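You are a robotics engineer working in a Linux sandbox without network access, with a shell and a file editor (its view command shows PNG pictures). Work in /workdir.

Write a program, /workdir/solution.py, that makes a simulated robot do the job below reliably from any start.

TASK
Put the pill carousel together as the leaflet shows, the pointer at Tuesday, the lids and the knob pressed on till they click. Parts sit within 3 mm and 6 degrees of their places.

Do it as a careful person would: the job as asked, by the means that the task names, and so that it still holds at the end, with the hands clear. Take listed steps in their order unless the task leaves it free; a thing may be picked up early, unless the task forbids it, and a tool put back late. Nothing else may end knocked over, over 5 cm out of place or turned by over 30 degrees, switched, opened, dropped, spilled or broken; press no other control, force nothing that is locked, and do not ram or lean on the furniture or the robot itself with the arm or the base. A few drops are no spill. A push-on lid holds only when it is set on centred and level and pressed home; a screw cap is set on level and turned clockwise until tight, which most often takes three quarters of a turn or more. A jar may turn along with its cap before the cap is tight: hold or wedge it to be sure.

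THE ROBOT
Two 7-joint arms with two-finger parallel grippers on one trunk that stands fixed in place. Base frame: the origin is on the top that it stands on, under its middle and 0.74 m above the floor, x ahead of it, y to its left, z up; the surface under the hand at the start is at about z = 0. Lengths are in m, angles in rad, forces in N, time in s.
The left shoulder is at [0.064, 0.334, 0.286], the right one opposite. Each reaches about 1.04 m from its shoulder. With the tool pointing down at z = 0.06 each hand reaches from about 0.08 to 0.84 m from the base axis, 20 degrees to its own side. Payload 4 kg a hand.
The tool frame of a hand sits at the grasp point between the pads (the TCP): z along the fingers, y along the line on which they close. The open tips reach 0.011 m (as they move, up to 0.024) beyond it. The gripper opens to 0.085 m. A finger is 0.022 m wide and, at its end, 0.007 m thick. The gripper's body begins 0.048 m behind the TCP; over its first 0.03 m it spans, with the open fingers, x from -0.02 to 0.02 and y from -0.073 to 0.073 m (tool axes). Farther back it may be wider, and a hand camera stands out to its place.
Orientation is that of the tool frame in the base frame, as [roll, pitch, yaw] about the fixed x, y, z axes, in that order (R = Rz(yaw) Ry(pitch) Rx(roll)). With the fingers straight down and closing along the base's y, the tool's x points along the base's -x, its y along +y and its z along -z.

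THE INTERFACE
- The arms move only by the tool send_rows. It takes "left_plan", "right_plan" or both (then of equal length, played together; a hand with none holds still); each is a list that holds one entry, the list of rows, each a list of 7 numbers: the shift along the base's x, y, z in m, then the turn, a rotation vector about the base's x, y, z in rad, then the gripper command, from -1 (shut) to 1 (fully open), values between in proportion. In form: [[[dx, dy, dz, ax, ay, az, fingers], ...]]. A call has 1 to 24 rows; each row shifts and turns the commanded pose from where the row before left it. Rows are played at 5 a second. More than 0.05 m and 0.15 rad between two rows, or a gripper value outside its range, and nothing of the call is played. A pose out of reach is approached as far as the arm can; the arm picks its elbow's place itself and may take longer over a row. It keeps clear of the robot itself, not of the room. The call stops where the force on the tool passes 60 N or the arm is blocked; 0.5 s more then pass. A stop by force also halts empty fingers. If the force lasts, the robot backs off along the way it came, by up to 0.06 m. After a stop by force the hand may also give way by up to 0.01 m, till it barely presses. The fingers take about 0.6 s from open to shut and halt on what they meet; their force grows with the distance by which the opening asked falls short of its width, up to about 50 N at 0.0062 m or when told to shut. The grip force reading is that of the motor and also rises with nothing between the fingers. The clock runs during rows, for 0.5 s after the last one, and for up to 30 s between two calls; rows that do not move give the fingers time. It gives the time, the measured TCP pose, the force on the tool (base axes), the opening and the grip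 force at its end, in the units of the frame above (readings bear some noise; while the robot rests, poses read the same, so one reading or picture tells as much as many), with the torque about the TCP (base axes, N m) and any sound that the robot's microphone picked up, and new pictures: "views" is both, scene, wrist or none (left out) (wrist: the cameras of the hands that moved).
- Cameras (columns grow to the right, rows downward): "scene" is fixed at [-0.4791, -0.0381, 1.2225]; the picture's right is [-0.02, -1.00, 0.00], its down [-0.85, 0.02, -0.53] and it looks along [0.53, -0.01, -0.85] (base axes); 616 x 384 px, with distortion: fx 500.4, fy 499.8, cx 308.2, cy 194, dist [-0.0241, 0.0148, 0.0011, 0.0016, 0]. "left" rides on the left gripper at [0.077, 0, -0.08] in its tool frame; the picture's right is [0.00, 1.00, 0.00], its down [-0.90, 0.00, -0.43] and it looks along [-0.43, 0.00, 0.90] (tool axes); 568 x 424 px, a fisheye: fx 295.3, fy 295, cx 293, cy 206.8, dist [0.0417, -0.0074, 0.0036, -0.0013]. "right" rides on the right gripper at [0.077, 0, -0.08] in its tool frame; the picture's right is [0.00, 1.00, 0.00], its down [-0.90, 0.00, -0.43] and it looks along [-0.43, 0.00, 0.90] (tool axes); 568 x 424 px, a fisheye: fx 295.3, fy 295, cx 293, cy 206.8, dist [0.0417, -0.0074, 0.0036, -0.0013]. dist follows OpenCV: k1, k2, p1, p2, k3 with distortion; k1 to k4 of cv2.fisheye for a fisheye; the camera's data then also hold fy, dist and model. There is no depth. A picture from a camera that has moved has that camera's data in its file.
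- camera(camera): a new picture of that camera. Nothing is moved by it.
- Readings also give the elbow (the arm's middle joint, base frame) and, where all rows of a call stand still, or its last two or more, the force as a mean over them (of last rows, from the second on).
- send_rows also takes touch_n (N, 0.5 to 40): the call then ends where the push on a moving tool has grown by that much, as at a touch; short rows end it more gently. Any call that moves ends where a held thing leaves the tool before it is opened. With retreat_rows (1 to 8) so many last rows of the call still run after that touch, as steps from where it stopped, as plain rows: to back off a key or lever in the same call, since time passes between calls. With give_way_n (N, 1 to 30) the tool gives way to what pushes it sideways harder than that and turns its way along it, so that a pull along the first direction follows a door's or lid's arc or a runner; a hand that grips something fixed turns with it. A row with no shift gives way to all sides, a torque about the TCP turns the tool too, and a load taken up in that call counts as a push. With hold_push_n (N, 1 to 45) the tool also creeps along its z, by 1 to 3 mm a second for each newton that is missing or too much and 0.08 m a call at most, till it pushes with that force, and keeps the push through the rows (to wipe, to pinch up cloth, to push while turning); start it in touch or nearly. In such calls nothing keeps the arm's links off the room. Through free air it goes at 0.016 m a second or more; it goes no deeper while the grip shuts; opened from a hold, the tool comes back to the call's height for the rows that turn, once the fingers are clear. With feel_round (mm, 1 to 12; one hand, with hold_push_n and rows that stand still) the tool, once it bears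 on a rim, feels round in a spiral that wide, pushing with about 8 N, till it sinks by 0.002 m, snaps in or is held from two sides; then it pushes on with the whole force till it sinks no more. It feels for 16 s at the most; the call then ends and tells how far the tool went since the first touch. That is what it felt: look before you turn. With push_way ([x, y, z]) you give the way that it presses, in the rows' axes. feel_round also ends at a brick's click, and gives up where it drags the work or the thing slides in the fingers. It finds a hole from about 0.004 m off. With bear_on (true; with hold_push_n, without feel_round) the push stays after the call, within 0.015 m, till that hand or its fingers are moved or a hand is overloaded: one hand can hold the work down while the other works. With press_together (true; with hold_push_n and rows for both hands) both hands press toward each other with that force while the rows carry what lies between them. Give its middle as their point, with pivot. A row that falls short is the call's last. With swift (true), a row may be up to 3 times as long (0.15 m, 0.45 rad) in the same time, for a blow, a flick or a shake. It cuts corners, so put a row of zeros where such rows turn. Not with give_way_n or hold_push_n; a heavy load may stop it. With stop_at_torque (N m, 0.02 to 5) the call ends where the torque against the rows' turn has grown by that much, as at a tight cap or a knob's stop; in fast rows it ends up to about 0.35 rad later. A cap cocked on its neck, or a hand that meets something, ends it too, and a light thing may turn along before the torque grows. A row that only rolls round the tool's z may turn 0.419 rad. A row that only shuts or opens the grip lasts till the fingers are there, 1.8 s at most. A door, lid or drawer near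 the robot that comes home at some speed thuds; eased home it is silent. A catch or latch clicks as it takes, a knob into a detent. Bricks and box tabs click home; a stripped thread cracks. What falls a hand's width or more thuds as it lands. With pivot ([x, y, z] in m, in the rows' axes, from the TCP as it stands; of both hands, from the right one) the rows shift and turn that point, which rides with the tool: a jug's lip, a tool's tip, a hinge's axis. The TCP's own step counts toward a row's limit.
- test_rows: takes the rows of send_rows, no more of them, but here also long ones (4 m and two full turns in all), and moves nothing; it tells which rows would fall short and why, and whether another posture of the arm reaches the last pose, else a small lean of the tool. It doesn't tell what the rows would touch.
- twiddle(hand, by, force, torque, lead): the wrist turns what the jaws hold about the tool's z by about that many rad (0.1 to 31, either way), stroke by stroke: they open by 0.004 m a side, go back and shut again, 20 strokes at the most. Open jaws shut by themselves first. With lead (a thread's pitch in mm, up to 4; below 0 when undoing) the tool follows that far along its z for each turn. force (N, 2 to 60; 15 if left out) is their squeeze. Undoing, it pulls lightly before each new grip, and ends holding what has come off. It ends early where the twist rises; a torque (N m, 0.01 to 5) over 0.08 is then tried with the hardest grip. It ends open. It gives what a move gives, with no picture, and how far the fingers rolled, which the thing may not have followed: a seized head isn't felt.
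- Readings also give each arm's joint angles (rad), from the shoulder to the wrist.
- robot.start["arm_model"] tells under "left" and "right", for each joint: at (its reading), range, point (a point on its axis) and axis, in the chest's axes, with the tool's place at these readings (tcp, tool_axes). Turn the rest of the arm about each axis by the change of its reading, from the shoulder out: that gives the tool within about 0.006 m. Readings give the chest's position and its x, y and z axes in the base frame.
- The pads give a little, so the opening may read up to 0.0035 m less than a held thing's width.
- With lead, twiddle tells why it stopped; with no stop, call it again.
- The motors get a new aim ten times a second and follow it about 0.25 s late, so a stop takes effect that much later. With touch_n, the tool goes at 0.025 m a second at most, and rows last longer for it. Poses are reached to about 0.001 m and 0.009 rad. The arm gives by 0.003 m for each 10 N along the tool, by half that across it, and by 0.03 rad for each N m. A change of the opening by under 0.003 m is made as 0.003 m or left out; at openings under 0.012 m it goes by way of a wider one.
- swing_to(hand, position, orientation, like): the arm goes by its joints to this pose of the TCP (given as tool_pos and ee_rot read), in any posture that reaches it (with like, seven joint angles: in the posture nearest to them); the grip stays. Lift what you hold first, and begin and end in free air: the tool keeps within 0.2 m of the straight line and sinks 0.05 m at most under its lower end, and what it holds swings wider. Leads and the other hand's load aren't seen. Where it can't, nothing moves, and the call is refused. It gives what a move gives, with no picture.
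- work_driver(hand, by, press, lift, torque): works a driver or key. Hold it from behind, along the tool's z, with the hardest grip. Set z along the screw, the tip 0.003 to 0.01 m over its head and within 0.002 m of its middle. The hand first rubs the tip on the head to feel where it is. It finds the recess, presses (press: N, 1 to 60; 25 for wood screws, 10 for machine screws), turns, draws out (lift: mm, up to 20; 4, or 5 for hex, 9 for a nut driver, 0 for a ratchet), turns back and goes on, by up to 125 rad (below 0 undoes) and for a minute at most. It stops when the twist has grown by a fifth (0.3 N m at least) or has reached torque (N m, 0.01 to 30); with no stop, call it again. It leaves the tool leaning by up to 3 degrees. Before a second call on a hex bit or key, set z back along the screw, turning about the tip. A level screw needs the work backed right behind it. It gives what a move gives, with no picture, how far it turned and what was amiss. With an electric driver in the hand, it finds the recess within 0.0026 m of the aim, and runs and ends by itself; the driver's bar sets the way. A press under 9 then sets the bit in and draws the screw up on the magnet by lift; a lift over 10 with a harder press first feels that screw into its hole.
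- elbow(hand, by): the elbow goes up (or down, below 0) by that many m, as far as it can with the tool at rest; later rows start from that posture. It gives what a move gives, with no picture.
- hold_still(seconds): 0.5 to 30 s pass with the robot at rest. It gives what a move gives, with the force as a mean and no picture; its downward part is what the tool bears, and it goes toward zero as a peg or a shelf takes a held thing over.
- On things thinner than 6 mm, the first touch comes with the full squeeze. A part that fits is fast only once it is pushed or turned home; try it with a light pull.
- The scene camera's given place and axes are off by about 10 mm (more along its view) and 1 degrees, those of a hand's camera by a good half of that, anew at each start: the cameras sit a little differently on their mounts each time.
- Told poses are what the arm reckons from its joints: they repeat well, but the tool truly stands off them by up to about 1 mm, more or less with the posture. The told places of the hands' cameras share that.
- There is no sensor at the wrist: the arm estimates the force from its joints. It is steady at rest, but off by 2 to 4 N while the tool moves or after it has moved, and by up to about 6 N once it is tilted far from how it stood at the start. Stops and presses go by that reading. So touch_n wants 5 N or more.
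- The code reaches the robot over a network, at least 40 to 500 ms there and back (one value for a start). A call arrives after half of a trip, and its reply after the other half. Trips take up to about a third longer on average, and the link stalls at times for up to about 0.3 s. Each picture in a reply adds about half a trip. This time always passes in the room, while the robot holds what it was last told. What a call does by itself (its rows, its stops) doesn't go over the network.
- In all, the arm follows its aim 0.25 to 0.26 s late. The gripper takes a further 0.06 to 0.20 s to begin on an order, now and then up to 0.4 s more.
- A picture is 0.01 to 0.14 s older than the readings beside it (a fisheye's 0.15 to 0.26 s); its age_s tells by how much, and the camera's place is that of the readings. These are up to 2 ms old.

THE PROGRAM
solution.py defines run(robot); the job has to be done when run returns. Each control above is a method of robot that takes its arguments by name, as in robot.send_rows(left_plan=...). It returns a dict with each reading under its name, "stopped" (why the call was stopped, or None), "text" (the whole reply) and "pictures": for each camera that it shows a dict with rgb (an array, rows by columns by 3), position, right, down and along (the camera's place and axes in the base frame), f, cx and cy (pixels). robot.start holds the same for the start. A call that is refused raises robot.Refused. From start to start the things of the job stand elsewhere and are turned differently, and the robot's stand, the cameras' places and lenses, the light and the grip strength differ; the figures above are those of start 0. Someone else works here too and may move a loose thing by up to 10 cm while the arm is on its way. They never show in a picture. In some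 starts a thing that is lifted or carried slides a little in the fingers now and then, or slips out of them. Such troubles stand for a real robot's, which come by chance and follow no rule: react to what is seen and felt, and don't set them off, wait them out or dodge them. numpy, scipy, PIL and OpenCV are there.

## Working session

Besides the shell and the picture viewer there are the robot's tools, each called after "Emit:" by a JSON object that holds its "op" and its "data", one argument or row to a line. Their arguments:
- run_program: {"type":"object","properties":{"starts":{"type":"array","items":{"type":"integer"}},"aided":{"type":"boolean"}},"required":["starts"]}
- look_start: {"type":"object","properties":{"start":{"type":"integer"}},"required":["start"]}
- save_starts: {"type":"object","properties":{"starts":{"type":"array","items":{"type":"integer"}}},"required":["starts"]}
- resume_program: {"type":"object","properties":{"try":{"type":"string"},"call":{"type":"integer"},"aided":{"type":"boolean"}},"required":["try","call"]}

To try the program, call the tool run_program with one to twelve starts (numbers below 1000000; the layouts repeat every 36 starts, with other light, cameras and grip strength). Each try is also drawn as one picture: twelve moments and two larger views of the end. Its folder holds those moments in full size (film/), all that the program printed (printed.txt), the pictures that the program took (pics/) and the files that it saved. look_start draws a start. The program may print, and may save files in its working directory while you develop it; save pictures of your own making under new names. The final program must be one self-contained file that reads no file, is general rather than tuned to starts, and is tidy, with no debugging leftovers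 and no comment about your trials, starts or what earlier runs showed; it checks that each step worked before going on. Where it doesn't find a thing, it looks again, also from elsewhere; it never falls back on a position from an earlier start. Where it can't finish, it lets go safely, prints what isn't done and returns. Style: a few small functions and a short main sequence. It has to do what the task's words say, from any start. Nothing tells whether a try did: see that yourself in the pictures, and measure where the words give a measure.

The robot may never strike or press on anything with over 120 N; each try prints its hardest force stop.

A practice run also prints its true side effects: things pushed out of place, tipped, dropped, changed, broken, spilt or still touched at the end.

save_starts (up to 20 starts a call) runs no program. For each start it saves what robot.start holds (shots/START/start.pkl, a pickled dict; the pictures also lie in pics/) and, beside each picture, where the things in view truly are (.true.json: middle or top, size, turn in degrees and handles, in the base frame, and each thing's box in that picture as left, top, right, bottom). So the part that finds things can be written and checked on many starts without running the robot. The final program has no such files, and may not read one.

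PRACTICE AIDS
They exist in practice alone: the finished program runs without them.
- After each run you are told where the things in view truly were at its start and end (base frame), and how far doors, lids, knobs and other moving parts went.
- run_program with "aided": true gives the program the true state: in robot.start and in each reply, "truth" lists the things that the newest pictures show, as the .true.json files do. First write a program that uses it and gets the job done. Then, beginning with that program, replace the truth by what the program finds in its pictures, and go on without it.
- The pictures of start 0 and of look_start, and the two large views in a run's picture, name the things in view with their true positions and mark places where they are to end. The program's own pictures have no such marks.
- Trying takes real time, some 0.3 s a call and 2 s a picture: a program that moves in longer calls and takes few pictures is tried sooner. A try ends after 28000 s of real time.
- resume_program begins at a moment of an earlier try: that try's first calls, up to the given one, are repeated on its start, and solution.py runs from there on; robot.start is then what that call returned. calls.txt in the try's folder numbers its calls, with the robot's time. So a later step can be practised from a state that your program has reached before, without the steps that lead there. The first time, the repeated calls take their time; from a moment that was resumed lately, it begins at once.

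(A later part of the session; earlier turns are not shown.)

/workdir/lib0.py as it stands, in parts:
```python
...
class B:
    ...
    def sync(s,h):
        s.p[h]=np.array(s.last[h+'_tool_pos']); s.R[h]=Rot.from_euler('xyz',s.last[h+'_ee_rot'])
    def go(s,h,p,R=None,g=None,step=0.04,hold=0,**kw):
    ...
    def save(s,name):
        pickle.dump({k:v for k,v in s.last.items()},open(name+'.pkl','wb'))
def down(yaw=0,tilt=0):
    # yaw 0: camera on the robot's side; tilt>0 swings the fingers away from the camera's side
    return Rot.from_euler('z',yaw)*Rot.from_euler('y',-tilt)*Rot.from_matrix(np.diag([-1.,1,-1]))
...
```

View /workdir/v/a.png

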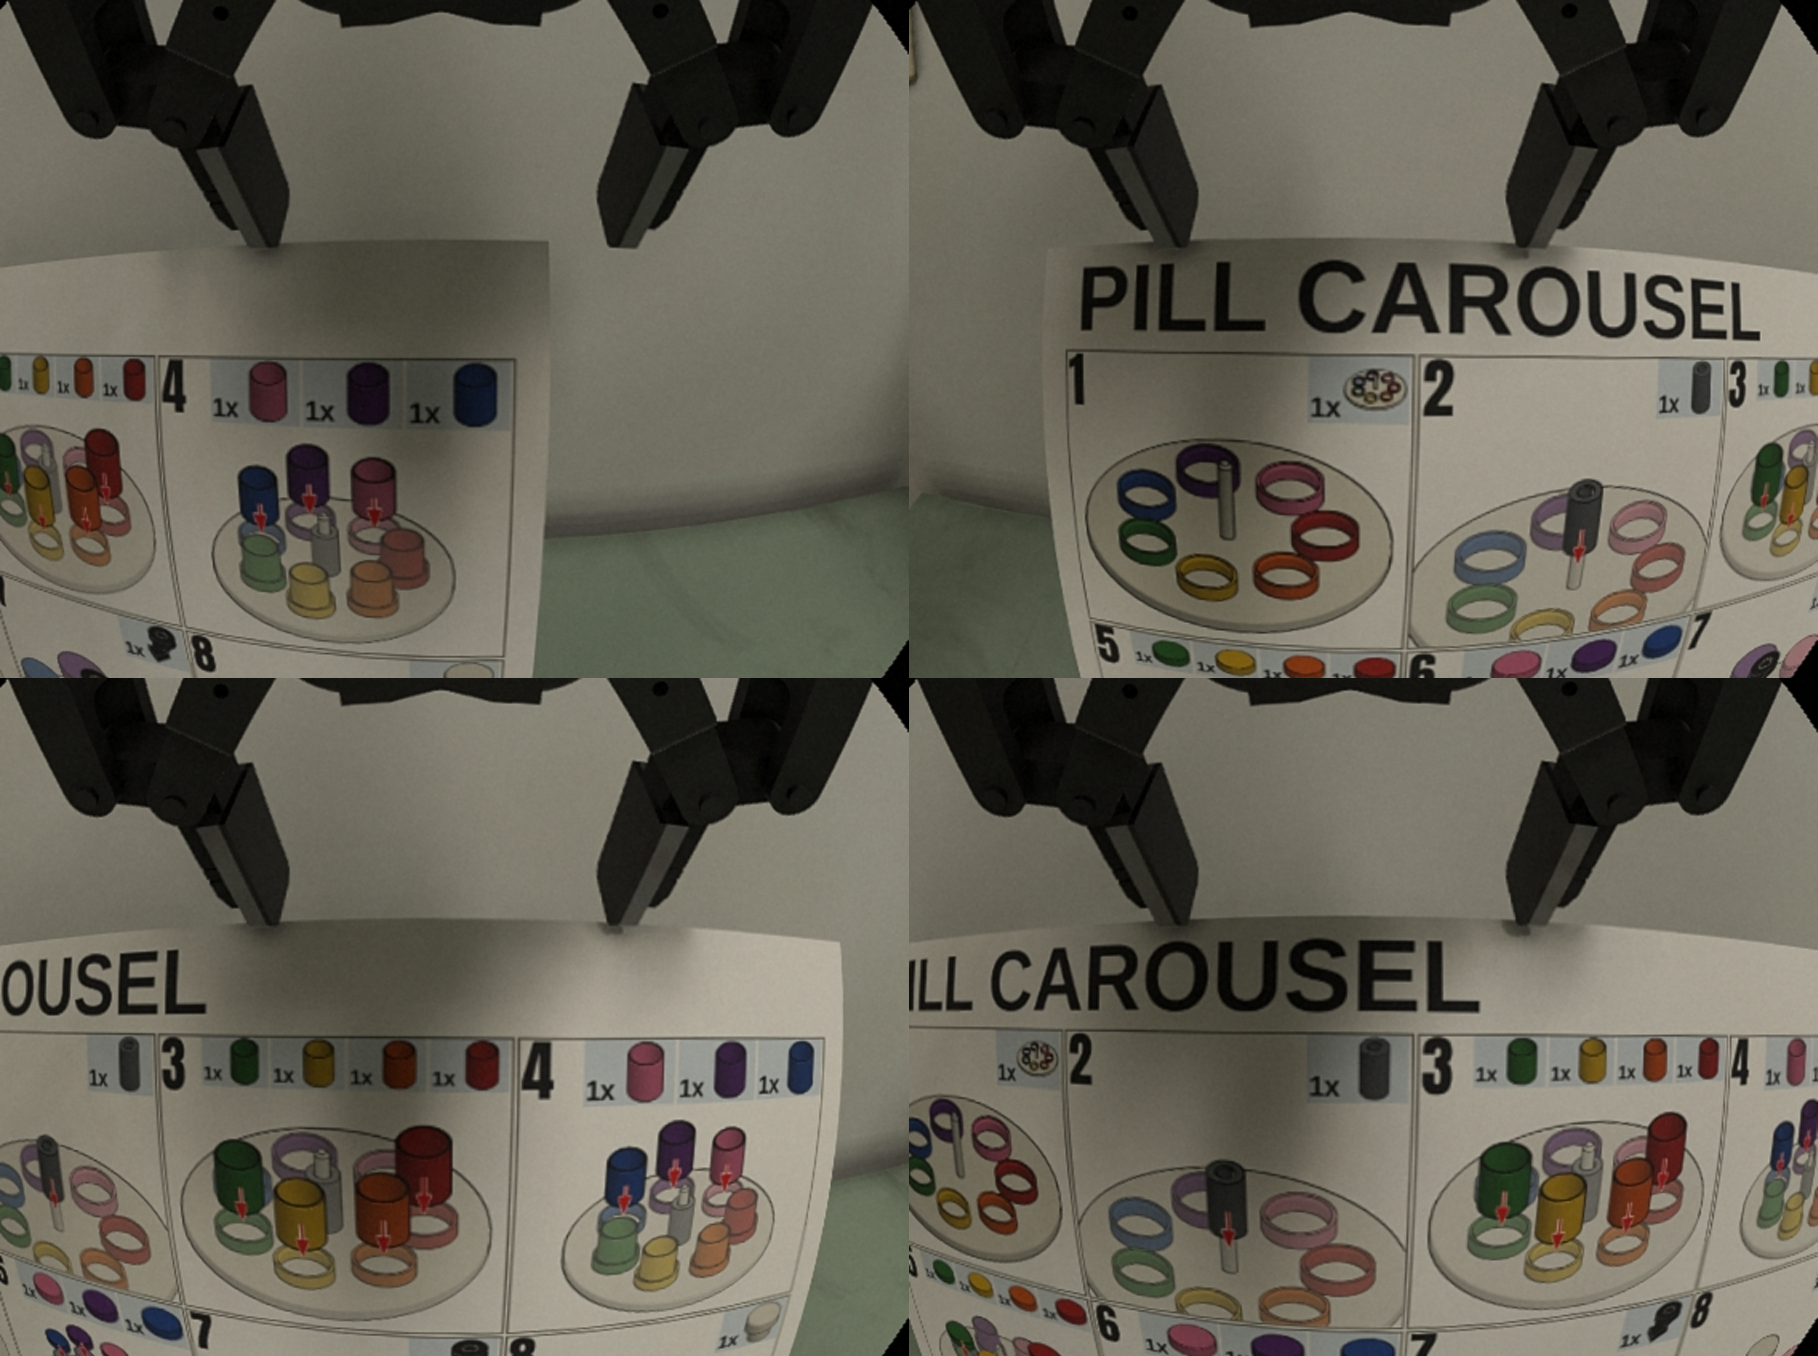

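View /workdir/v/b.png

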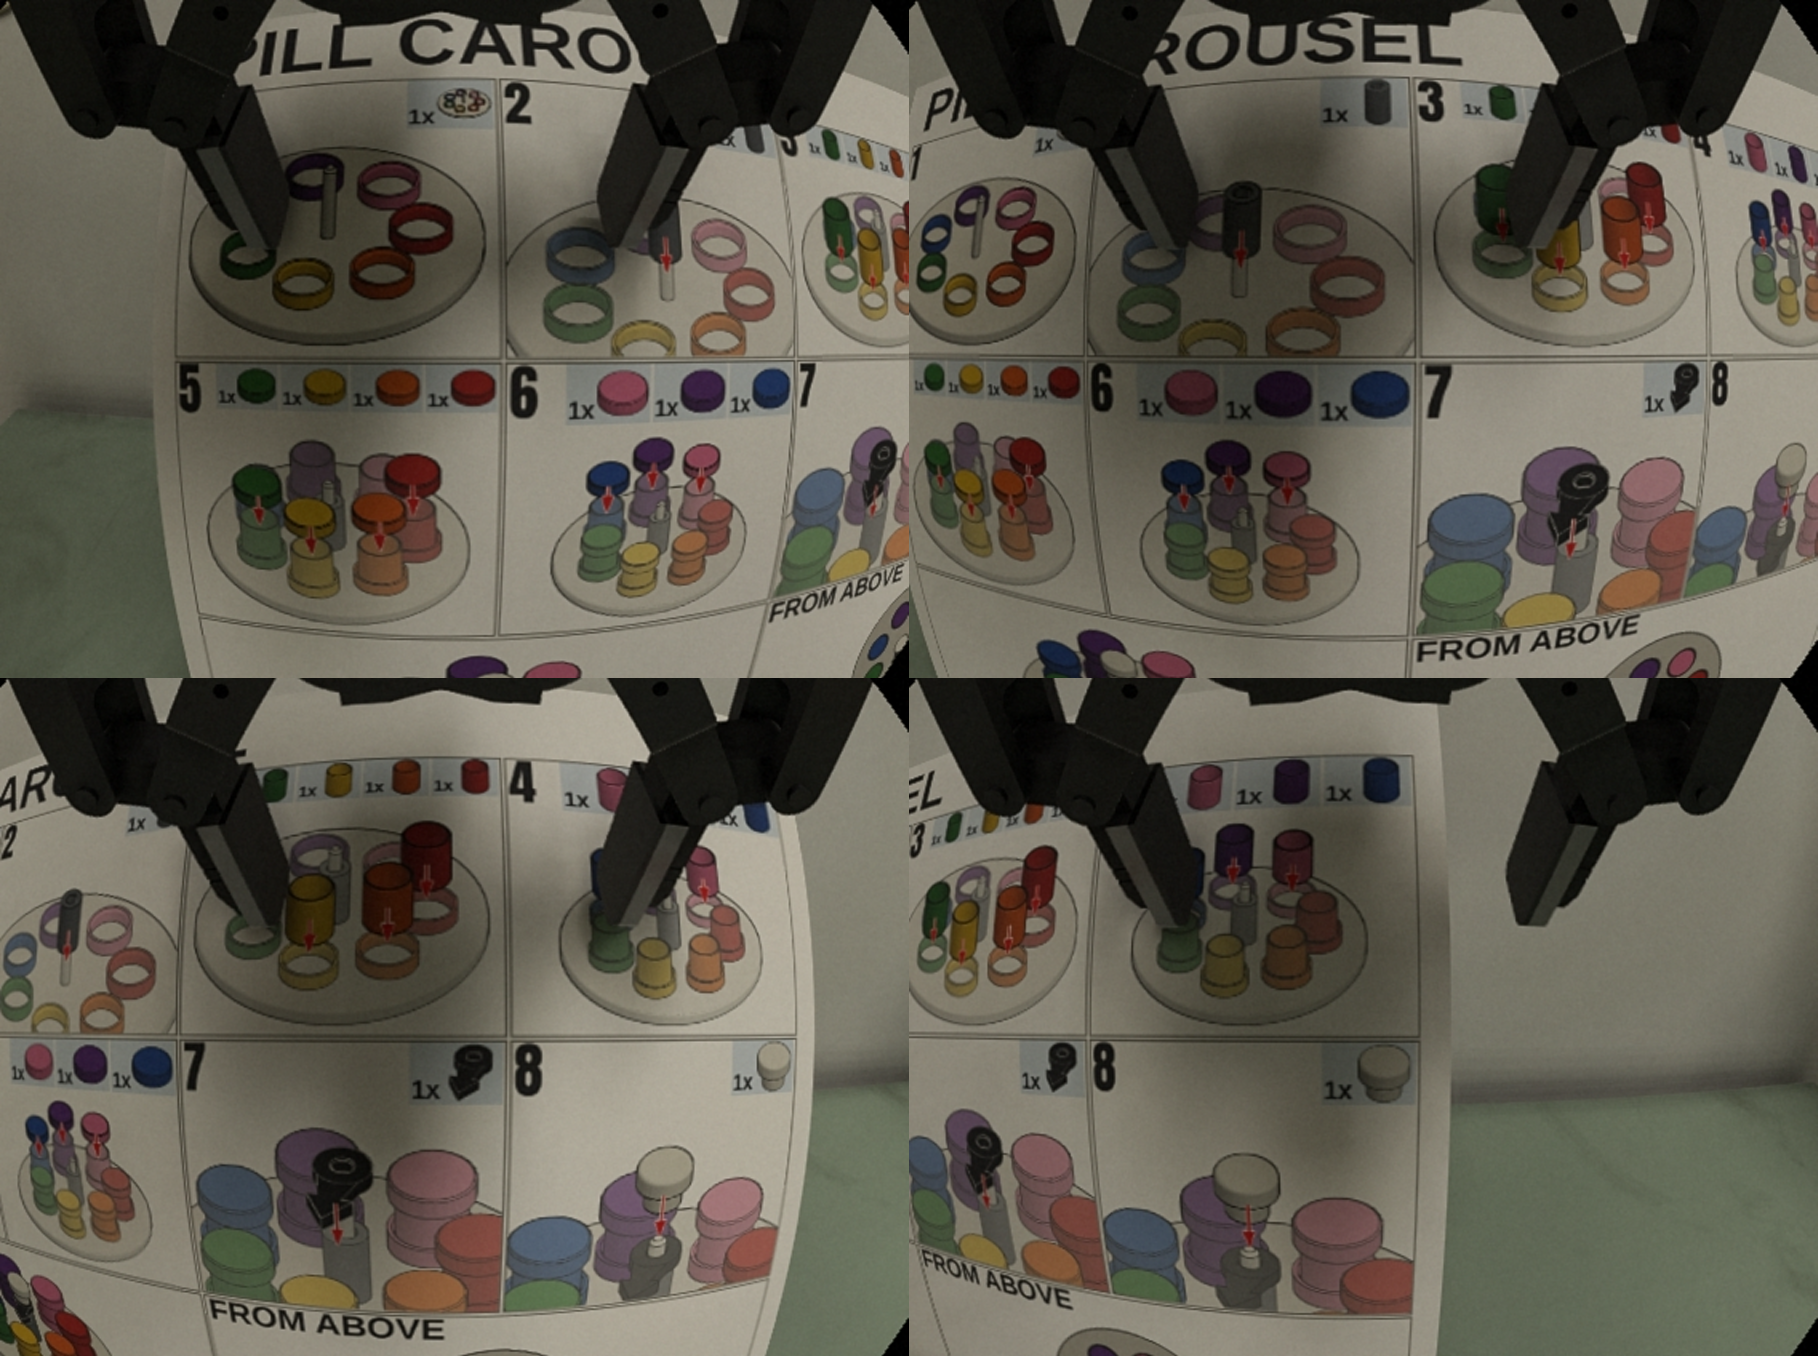

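View /workdir/v/c.png

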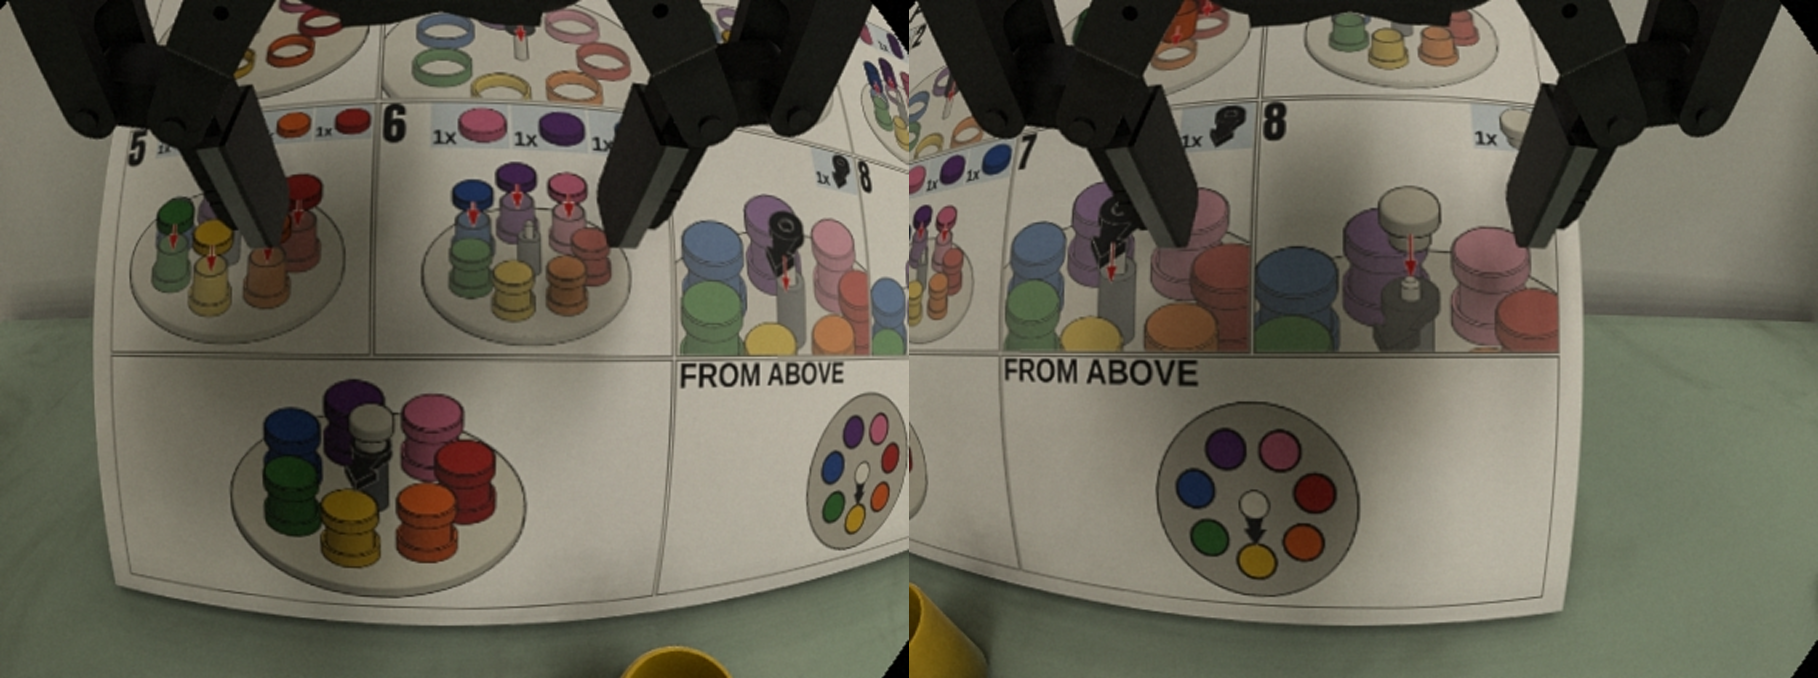

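View /workdir/v/d.png

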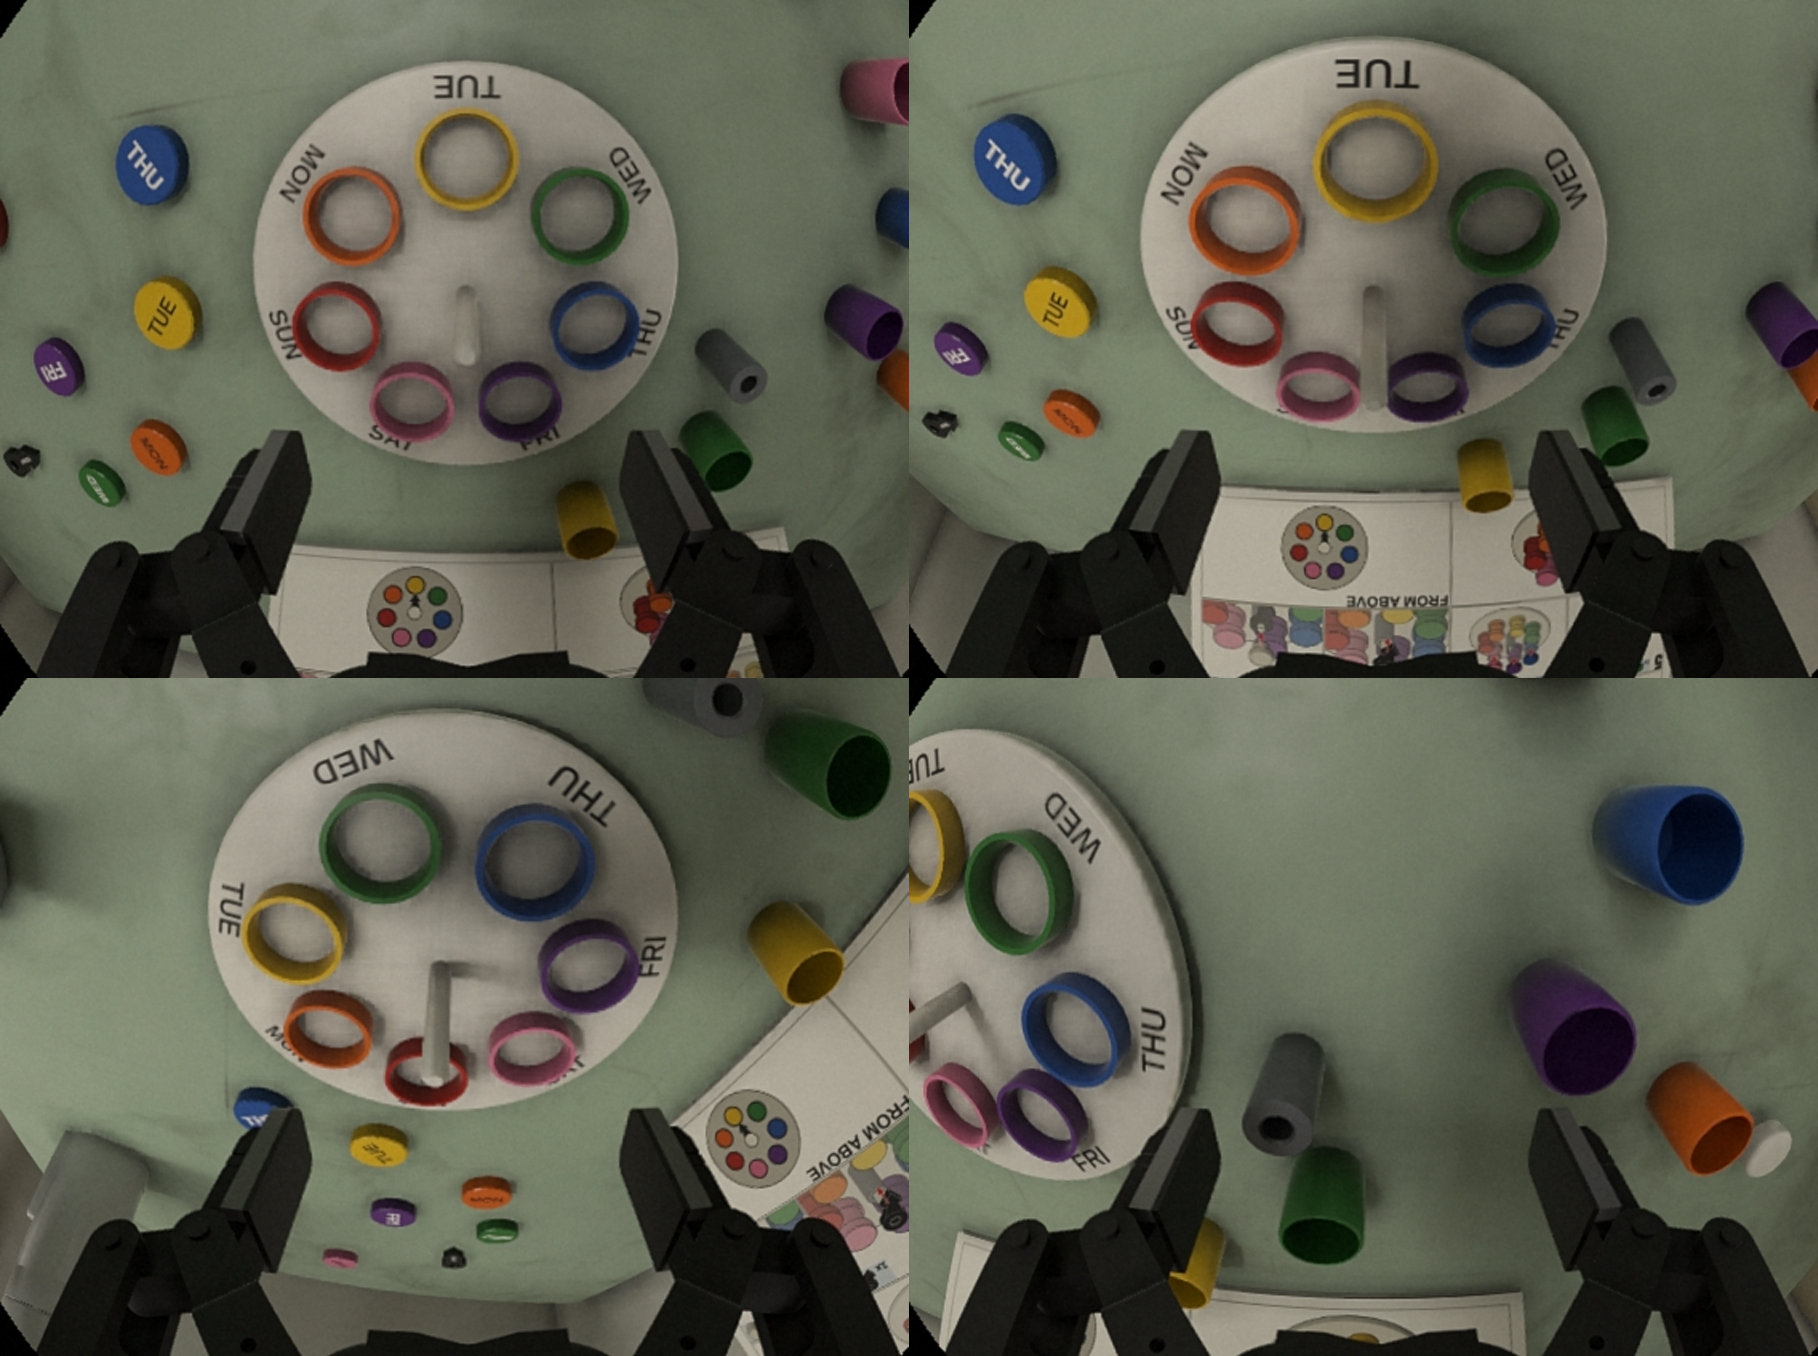

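View /workdir/v/e.png

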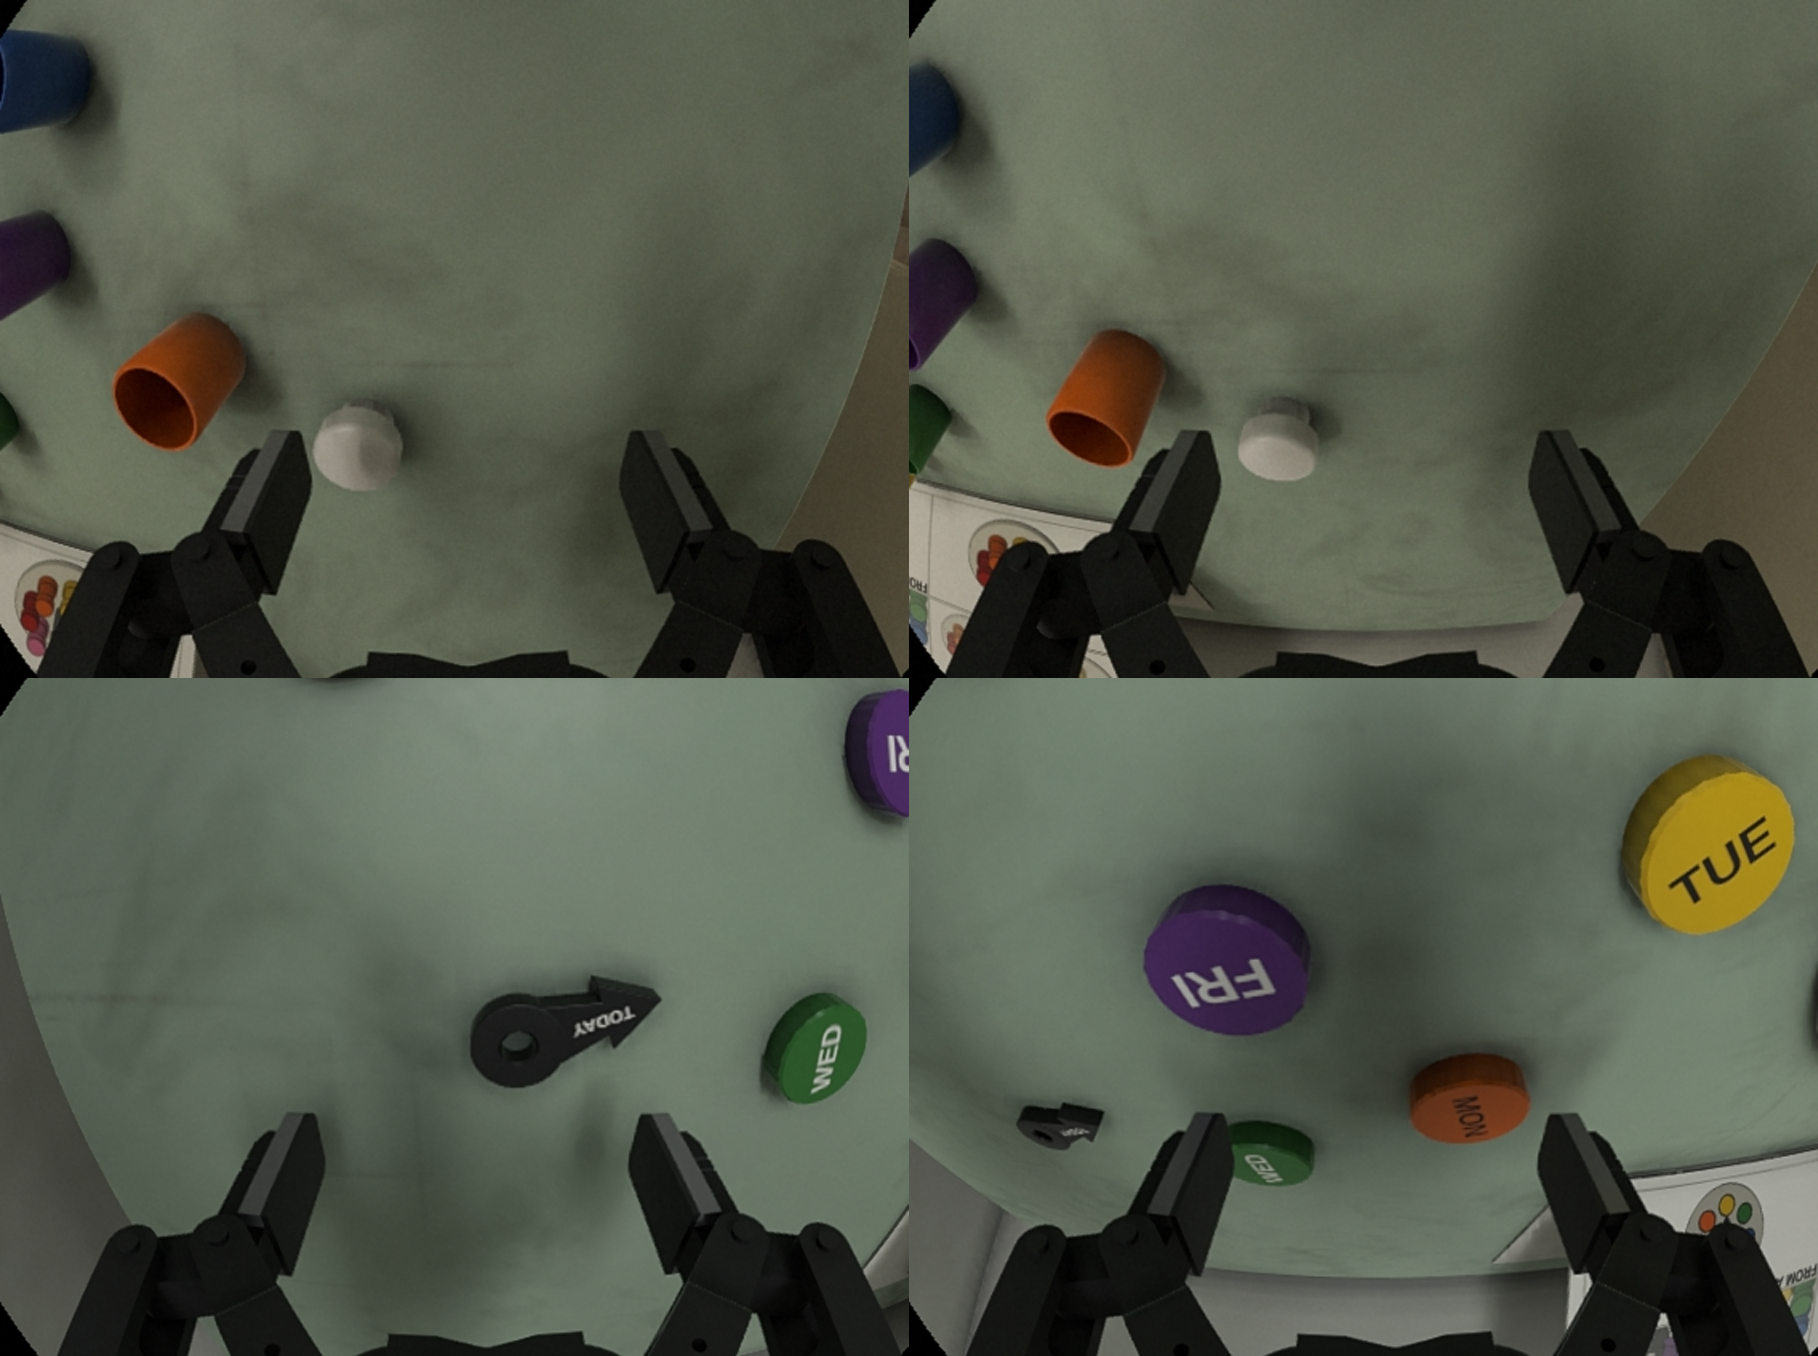

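```bash
cd /workdir
cat > body.py <<'E'
def run(robot):
    b=B(robot)
    print([x for x in dir(robot) if not x.startswith('_')])
    b.go('right',[.4,-.45,.3])
    c=np.array([.3,.02,0])
    b.go('left',[.3,.02,.2],down(0))
    i=0
    # camera direction = yaw+180
    for yaw,t,z,off in ((0,0,.13,0),(.8,0,.13,0),(1.6,0,.13,0),(2.4,0,.13,0),(3.2,0,.13,0),(4.0,0,.13,0),(4.0,.5,.13,.03),(3.2,-.4,.16,0),(2.4,0,.22,0),(1.6,.5,.13,.03),(.8,-.4,.16,0)):
        R=down(yaw,t)
        r=b.go('left',c+[0,0,z]+Rot.from_euler('z',yaw).apply([off+.02,0,0]),R,hold=3,views='wrist'); b.save(f'cal{i}'); i+=1
        print(r['left_joint angles'],r['left_elbow'],(b.R['left']*R.inv()).as_rotvec().round(4))
    b.go('left',[.3,.02,.2],down(1.6))
    def test(p,R):
        d=np.array(p)-b.p['left']; w=(R*b.R['left'].inv()).as_rotvec()
        t=robot.test_rows(left_plan=[[[float(d[0]),float(d[1]),0,*map(float,w),0.2],[0,0,float(d[2]),0,0,0,0.2]]])
        print(p,{k:v for k,v in t.items() if k not in('pictures','truth')})
    test([.35,.2,.03],down(1.6))
    test([.2,.25,.03],down(1.6))
    test([.12,.0,.03],down(1.6))
    test([.15,.29,.03],down(0,-.6))
    # finger tip depth by touch
    b.go('left',[.17,.12,.2],down(1.6))
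    b.go('left',[.42,.3,.12],down(1.6))
    for g in (1,.4,0,-.3,-1):
        b.go('left',[.45,.3,.035],g=g,hold=3)
        r=b.go('left',[.45,.3,0.0],step=.002,touch_n=6)
        print(r['text'] if g==1 else '')
        r=robot.hold_still(seconds=0.5); print('touch',g,r['left_width'],r['left_tool_pos'],r['left_ft_force'])
        b.last=r; b.sync('left')
        b.go('left',[.45,.3,.035])
    b.go('left',[.45,.3,.1],g=1)
    for k in range(8):
        b.go('left',b.p['left']+[[.001,0,0],[0,-.001,0],[.0005,.0005,0],[-.002,0,0]][k%4],hold=2)
    b.go('left',[.3,.2,.25],down(0.6))
    for j,(p,R) in enumerate([([.25,.1,.15],down(3.14,.6)),([.18,.18,.2],down(4.0,.6))]):
        b.go('left',[.3,.1,.25],down(2.))
        b.go('left',p,R,hold=3,views='wrist'); b.save(f'mast{j}')
E
cat lib0.py body.py > solution.py
```

```text
(no output)
```

Emit:
{"op": "run_program", "data": {
  "starts": [5]
}}

```text
start 5: the program ran to its end; ended at 94 s after 54 calls; force stops 0; side effects: none; picture: runs/005_start5/film.png
truly, at the start (base frame, m): carousel base middle [0.3, 0.02, 0.04], turned -90.0 degrees; red pill pot middle [0.092, 0.185, 0.021], turned 152.0 degrees; orange pill pot middle [0.359, 0.347, 0.021], turned 162.0 degrees; yellow pill pot middle [0.456, 0.099, 0.021], turned -159.0 degrees; green pill pot middle [0.402, 0.178, 0.021], turned 161.0 degrees; blue pill pot middle [0.244, 0.295, 0.021], turned -79.0 degrees; purple pill pot middle [0.311, 0.269, 0.021], turned -45.0 degrees; pink pill pot middle [0.173, 0.248, 0.021], turned -149.0 degrees; grey column middle [0.337, 0.169, 0.023], turned -33.0 degrees; black pointer middle [0.453, -0.382, 0.005], turned -159.0 degrees; red lid middle [0.242, -0.31, 0.006], turned 101.0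 degrees; orange lid middle [0.417, -0.199, 0.006], turned 19.0 degrees; yellow lid middle [0.313, -0.155, 0.006], turned 139.0 degrees; green lid middle [0.464, -0.281, 0.006], turned -169.0 degrees; blue lid middle [0.227, -0.148, 0.006], turned 34.0 degrees; purple lid middle [0.353, -0.271, 0.006], turned -77.0 degrees
truly, at the end (base frame, m): carousel base middle [0.3, 0.02, 0.04], turned -90.0 degrees; red pill pot middle [0.092, 0.185, 0.021], turned 152.0 degrees; orange pill pot middle [0.359, 0.347, 0.021], turned 162.0 degrees; yellow pill pot middle [0.456, 0.099, 0.021], turned -159.0 degrees; green pill pot middle [0.402, 0.178, 0.021], turned 161.0 degrees; blue pill pot middle [0.244, 0.295, 0.021], turned -79.0 degrees; purple pill pot middle [0.311, 0.269, 0.021], turned -45.0 degrees; pink pill pot middle [0.173, 0.248, 0.021], turned -149.0 degrees; grey column middle [0.337, 0.169, 0.023], turned -33.0 degrees; black pointer middle [0.453, -0.382, 0.005], turned -159.0 degrees; red lid middle [0.242, -0.31, 0.006], turned 101.0 degrees; orange lid middle [0.417, -0.199, 0.006], turned 19.0 degrees; yellow lid middle [0.313, -0.155, 0.006], turned 139.0 degrees; green lid middle [0.464, -0.281, 0.006], turned -169.0 degrees; blue lid middle [0.227, -0.148, 0.006], turned 34.0 degrees; purple lid middle [0.353, -0.271, 0.006], turned -77.0 degrees
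s much as was asked; the commanded pose now lies on the row's line, as far along as the tool got
left want [0.45 0.3  0.  ] got [0.4504 0.2991 0.0223] [-0.6, -0.8, 2.1] 0.0424 55.2

touch 0 0.0424 [0.4504, 0.299, 0.0223] [-0.7, -0.8, 2.0]
left want [0.45  0.3   0.035] got [0.4498 0.3004 0.035 ] [-1.0, -2.5, 0.1] 0.0424 57.1
left want [0.45  0.3   0.035] got [0.4498 0.3004 0.0349] [-1.1, -2.5, 0.0] 0.0293 58.6
STOP stopped in row 8 (left hand): the force on the tool changed by as much as was asked; the commanded pose now lies on the row's line, as far along as the tool got
left want [0.45 0.3  0.  ] got [0.4502 0.3001 0.0235] [-0.9, -1.1, 2.2] 0.0293 60.8

touch -0.3 0.0293 [0.4504, 0.3, 0.0235] [-0.7, -1.2, 2.1]
left want [0.45  0.3   0.035] got [0.4498 0.2998 0.0345] [0.4, -0.5, -0.9] 0.0293 62.7
left want [0.45  0.3   0.035] got [0.4497 0.3    0.0354] [-2.4, -2.0, 0.5] 0.0 64.5
STOP stopped in row 8 (left hand): the force on the tool changed by as much as was asked; the commanded pose now lies on the row's line, as far along as the tool got
left want [0.45 0.3  0.  ] got [0.4501 0.3012 0.0239] [-1.2, 0.6, 1.3] 0.0 66.6

touch -1 0.0 [0.4505, 0.3001, 0.024] [-1.4, -0.6, 1.0]
left want [0.45  0.3   0.035] got [0.4489 0.3001 0.0345] [-1.9, -0.4, 0.9] 0.0 68.5
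left want [0.45 0.3  0.1 ] got [0.4505 0.3    0.1009] [0.5, -0.8, 0.1] 0.0851 69.6
left want [0.4515 0.3    0.1009] got [0.4514 0.3001 0.1007] [-2.3, -0.9, 0.2] 0.0851 70.8
left want [0.4514 0.2991 0.1007] got [0.4513 0.2993 0.1007] [-1.1, 1.1, 0.2] 0.0851 71.9
left want [0.4518 0.2998 0.1007] got [0.4523 0.3003 0.1007] [-1.0, -0.3, 1.1] 0.0851 73.1
left want [0.4503 0.3003 0.1007] got [0.4503 0.3003 0.1007] [-1.3, -1.3, 2.5] 0.0851 74.3
left want [0.4513 0.3003 0.1007] got [0.4512 0.3002 0.1005] [-1.6, -0.6, 0.4] 0.0851 75.5
left want [0.4512 0.2992 0.1005] got [0.4512 0.2989 0.1006] [-1.0, -1.9, 2.0] 0.0851 76.7
left want [0.4517 0.2994 0.1006] got [0.4512 0.2989 0.1006] [-1.2, -1.8, 2.0] 0.0851 77.8
left want [0.4492 0.2989 0.1006] got [0.4497 0.2991 0.1006] [-1.4, 0.2, 2.2] 0.0851 79.0
left want [0.3  0.2  0.25] got [0.2994 0.1998 0.25  ] [-1.4, -1.1, 0.4] 0.0851 81.4
left want [0.3  0.1  0.25] got [0.3009 0.1    0.2506] [-1.4, -1.3, 1.5] 0.0851 84.2
left want [0.25 0.1  0.15] got [0.2501 0.1003 0.1496] [-1.0, -2.0, 1.2] 0.0851 87.4
left want [0.3  0.1  0.25] got [0.2997 0.1001 0.2488] [0.4, -0.2, -0.8] 0.0851 90.1
left want [0.18 0.18 0.2 ] got [0.1795 0.1794 0.1999] [-2.0, -2.5, 1.2] 0.0851 94.3
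```

```bash
cd /workdir; head -75 runs/005_start5/printed.txt | cut -c1-900; python3 - <<'E'
import pickle, cv2, numpy as np, glob
D='runs/005_start5/'
def L(n): return pickle.load(open(D+n+'.pkl','rb'))
def im(n,c='left'): return L(n)['pictures'][c]['rgb'][:,:,::-1]
a=np.hstack([im('mast0'),im('mast1'),cv2.resize(im('cal1')[60:166,200:342],None,fx=4,fy=4,interpolation=cv2.INTER_NEAREST)])
cv2.imwrite('v/a.png',a)
E
```

```text
['Refused', 'start']
right want [ 0.4  -0.45  0.3 ] got [ 0.4007 -0.4503  0.2995] [0.0, -1.4, -2.1] 0.0851 2.5
left want [0.3  0.02 0.2 ] got [0.2999 0.0203 0.2003] [-0.1, -1.8, 0.9] 0.0851 4.1
left want [0.32 0.02 0.13] got [0.3202 0.0198 0.13  ] [-2.2, -0.8, 1.3] 0.0851 5.6
[0.59, 0.49, -0.389, 1.901, 0.253, 0.798, 2.026] [0.226, 0.226, 0.658] [ 0.0006 -0.     -0.0004]
left want [0.3139 0.0343 0.13  ] got [0.3145 0.0336 0.13  ] [-0.6, -1.7, 2.2] 0.0851 8.1
[0.731, 0.438, -0.169, 1.953, 0.101, 0.759, 1.379] [0.196, 0.215, 0.6669] [-0.0018  0.001   0.0046]
left want [0.2994 0.04   0.13  ] got [0.2994 0.0409 0.13  ] [-0.6, -1.2, 1.5] 0.0851 10.5
[0.895, 0.401, 0.021, 2.007, -0.007, 0.731, 0.677] [0.1669, 0.2051, 0.673] [ 0.0001 -0.0036 -0.0044]
left want [0.2853 0.0335 0.13  ] got [0.2852 0.0336 0.1299] [-1.0, 0.5, 1.4] 0.0851 12.9
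[1.101, 0.398, 0.243, 2.023, -0.138, 0.737, -0.035] [0.139, 0.1861, 0.673] [-0.0003  0.0003 -0.0004]
left want [0.28   0.0188 0.13  ] got [0.2799 0.0182 0.1302] [0.4, -0.5, 0.0] 0.0851 15.4
[1.295, 0.431, 0.459, 2.0, -0.272, 0.766, -0.733] [0.1141, 0.1601, 0.667] [-0.0026 -0.0002  0.0016]
left want [0.2869 0.0049 0.13  ] got [0.2867 0.0056 0.1305] [0.2, -0.3, 2.9] 0.0851 17.8
[1.428, 0.492, 0.654, 1.955, -0.403, 0.831, -1.405] [0.0962, 0.1311, 0.6549] [ 0.0008  0.004  -0.0034]
left want [ 0.2673 -0.0178  0.13  ] got [ 0.2675 -0.0185  0.1298] [-2.4, -1.8, 1.7] 0.0851 19.8
[0.946, 0.511, 0.4, 2.033, -0.909, 0.939, -0.782] [0.1859, 0.164, 0.6509] [-0.0017 -0.0004  0.0084]
left want [0.28   0.0188 0.16  ] got [0.2805 0.0184 0.1606] [0.8, 0.5, 0.3] 0.0851 22.9
[1.855, 0.379, 0.764, 2.14, 0.211, 0.588, -1.37] [0.0222, 0.1749, 0.675] [ 0.0052 -0.0007 -0.0022]
left want [0.2853 0.0335 0.22  ] got [0.2849 0.0335 0.22  ] [-1.5, -0.8, 1.1] 0.0851 25.5
[1.124, 0.251, 0.26, 1.874, -0.077, 1.03, -0.093] [0.111, 0.237, 0.6929] [0.0015 0.004  0.0016]
left want [0.2985 0.07   0.13  ] got [0.2986 0.0706 0.1292] [0.5, -1.6, 0.4] 0.0851 28.1
[1.105, 0.639, 0.117, 1.716, 0.188, 1.227, 0.443] [0.178, 0.108, 0.6234] [-0.0041  0.0039  0.0008]
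left want [0.3139 0.0343 0.16  ] got [0.3137 0.0345 0.1604] [-0.5, -2.2, 0.9] 0.0851 31.2
[0.22, 0.476, -0.454, 1.918, -0.257, 0.859, 1.878] [0.2471, 0.2941, 0.6611] [-0.001  -0.0011  0.0032]
left want [0.3  0.02 0.2 ] got [0.2995 0.0195 0.1999] [-0.4, -0.9, 2.3] 0.0851 33.2
[0.35, 0.2, 0.03] {'stopped': None, 'text': 'every row is in reach', 'every row is in reach': ''}
[0.2, 0.25, 0.03] {'stopped': None, 'text': 'left hand would fall short: row 2 (row 2: joint 4 at its end (1 is at the shoulder); short by 0.125 m and 0.0 rad; no clear posture reaches the last pose from here; it does with the tool turned by [0.0, 0.262, 0.0] rad about the base axes)', 'left hand would fall short': 'row 2 (row 2: joint 4 at its end (1 is at the shoulder); short by 0.125 m and 0.0 rad; no clear posture reaches the last pose from here; it does with the tool turned by [0.0, 0.262, 0.0] rad about the base axes)'}
[0.12, 0.0, 0.03] {'stopped': None, 'text': 'every row is in reach', 'every row is in reach': ''}
[0.15, 0.29, 0.03] {'stopped': None, 'text': 'every row is in reach', 'every row is in reach': ''}
left want [0.17 0.12 0.2 ] got [0.1704 0.1207 0.2002] [-1.7, -0.5, 1.4] 0.0851 35.4
left want [0.42 0.3  0.12] got [0.4203 0.2996 0.1199] [-0.9, -2.1, -0.1] 0.0851 37.7
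left want [0.45  0.3   0.035] got [0.4492 0.2999 0.0347] [0.8, 0.1, 0.7] 0.0851 39.5
STOP stopped in row 15 (left hand): the force on the tool changed by as much as was asked; the commanded pose now lies on the row's line, as far along as the tool got
left want [0.45 0.3  0.  ] got [0.4495 0.2994 0.0108] [-1.5, -1.1, 1.3] 0.0851 43.0
clock: 43.0
left_tool_pos: [0.4495, 0.2994, 0.0108]
left_ee_rot: [3.142, 0.002, -1.543]
left_ft_force: [-1.5, -1.1, 1.3]
left_moment: [0.15, -0.19, 0.19]
left_width: 0.0851
left_gripper_force: 0.5
left_joint angles: [0.195, 0.693, 0.166, 2.054, -0.26, 0.414, 1.716]
left_elbow: [0.326, 0.283, 0.609]
right_tool_pos: [0.4006, -0.4503, 0.2994]
right_ee_rot: [3.142, 0.002, 3.141]
right_ft_force: [-0.1, -1.4, -2.2]
right_moment: [0.23, 0.07, -0.01]
right_width: 0.0851
right_gripper_force: 0.1
right_joint angles: [-1.323, 0.529, -1.497, 1.7, 0.534, 1.421, 2.892]
right_elbow: [0.1, -0.5329, 0.6519]
left joints allow a turn about the tool's z of: [2.618, -5.76]
chest position: [0.0002, 0.0, 0.2857]
chest axes: [[1.0, 0.0, 0.0], [0.0, 1.0, 0.0], [0.0, 0.0, 1.0]]
stopped in row 15 (left hand): the force on the tool changed by as much as was asked; the commanded pose now lies on the row's line, as far along as the tool got
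touch 1 0.0851 [0.4496, 0.2994, 0.0108] [-1.5, -1.2, 1.2]
left want [0.45  0.3   0.035] got [0.4497 0.3005 0.0351] [-0.5, -1.5, 0.3] 0.0851 44.9
left want [0.45  0.3   0.035] got [0.45   0.2994 0.0346] [-1.9, -0.6, 1.0] 0.0593 46.6
STOP stopped in row 11 (left hand): the force on the tool changed by as much as was asked; the commanded pose now lies on the row's line, as far along as the tool got
left want [0.45 0.3  0.  ] got [0.4504 0.2993 0.0191] [-0.3, -0.6, 3.2] 0.0593 49.5

touch 0.4 0.0593 [0.4503, 0.2993, 0.0191] [-0.4, -0.7, 3.1]
left want [0.45  0.3   0.035] got [0.4495 0.3008 0.0346] [-2.5, -0.4, -1.3] 0.0593 51.3
left want [0.45  0.3   0.035] got [0.4504 0.2997 0.0354] [-2.0, -1.2, 1.0] 0.0424 52.7
STOP stopped in row 9 (left hand): the force on the tool changed by as much as was asked; the commanded pose now lies on the row's line, as far along as the tool got
left want [0.45 0.3  0.  ] got [0.4504 0.2991 0.0223] [-0.6, -0.8, 2.1] 0.0424 55.2

touch 0 0.0424 [0.4504, 0.299, 0.0223] [-0.7, -0.8, 2.0]
left want [0.45  0.3   0.035] got [0.4498 0.3004 0.035 ] [-1.0, -2.5, 0.1] 0.0424 57.1
left want [0.45  0.3   0.035] got [0.4498 0.3004 0.0349] [-1.1, -2.5, 0.0] 0.0293 58.6
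STOP stopped in row 8 (left hand): the force on the tool changed by as much as was asked; the commanded pose now lies on the row's line, as far along as the tool got
left want [0.45 0.3  0.  ] got [0.4502 0.3001 0.0235] [-0.9, -1.1, 2.2] 0.0293 60.8

touch -0.3 0.0293 [0.4504, 0.3, 0.0235] [-0.7, -1.2, 2.1]
```

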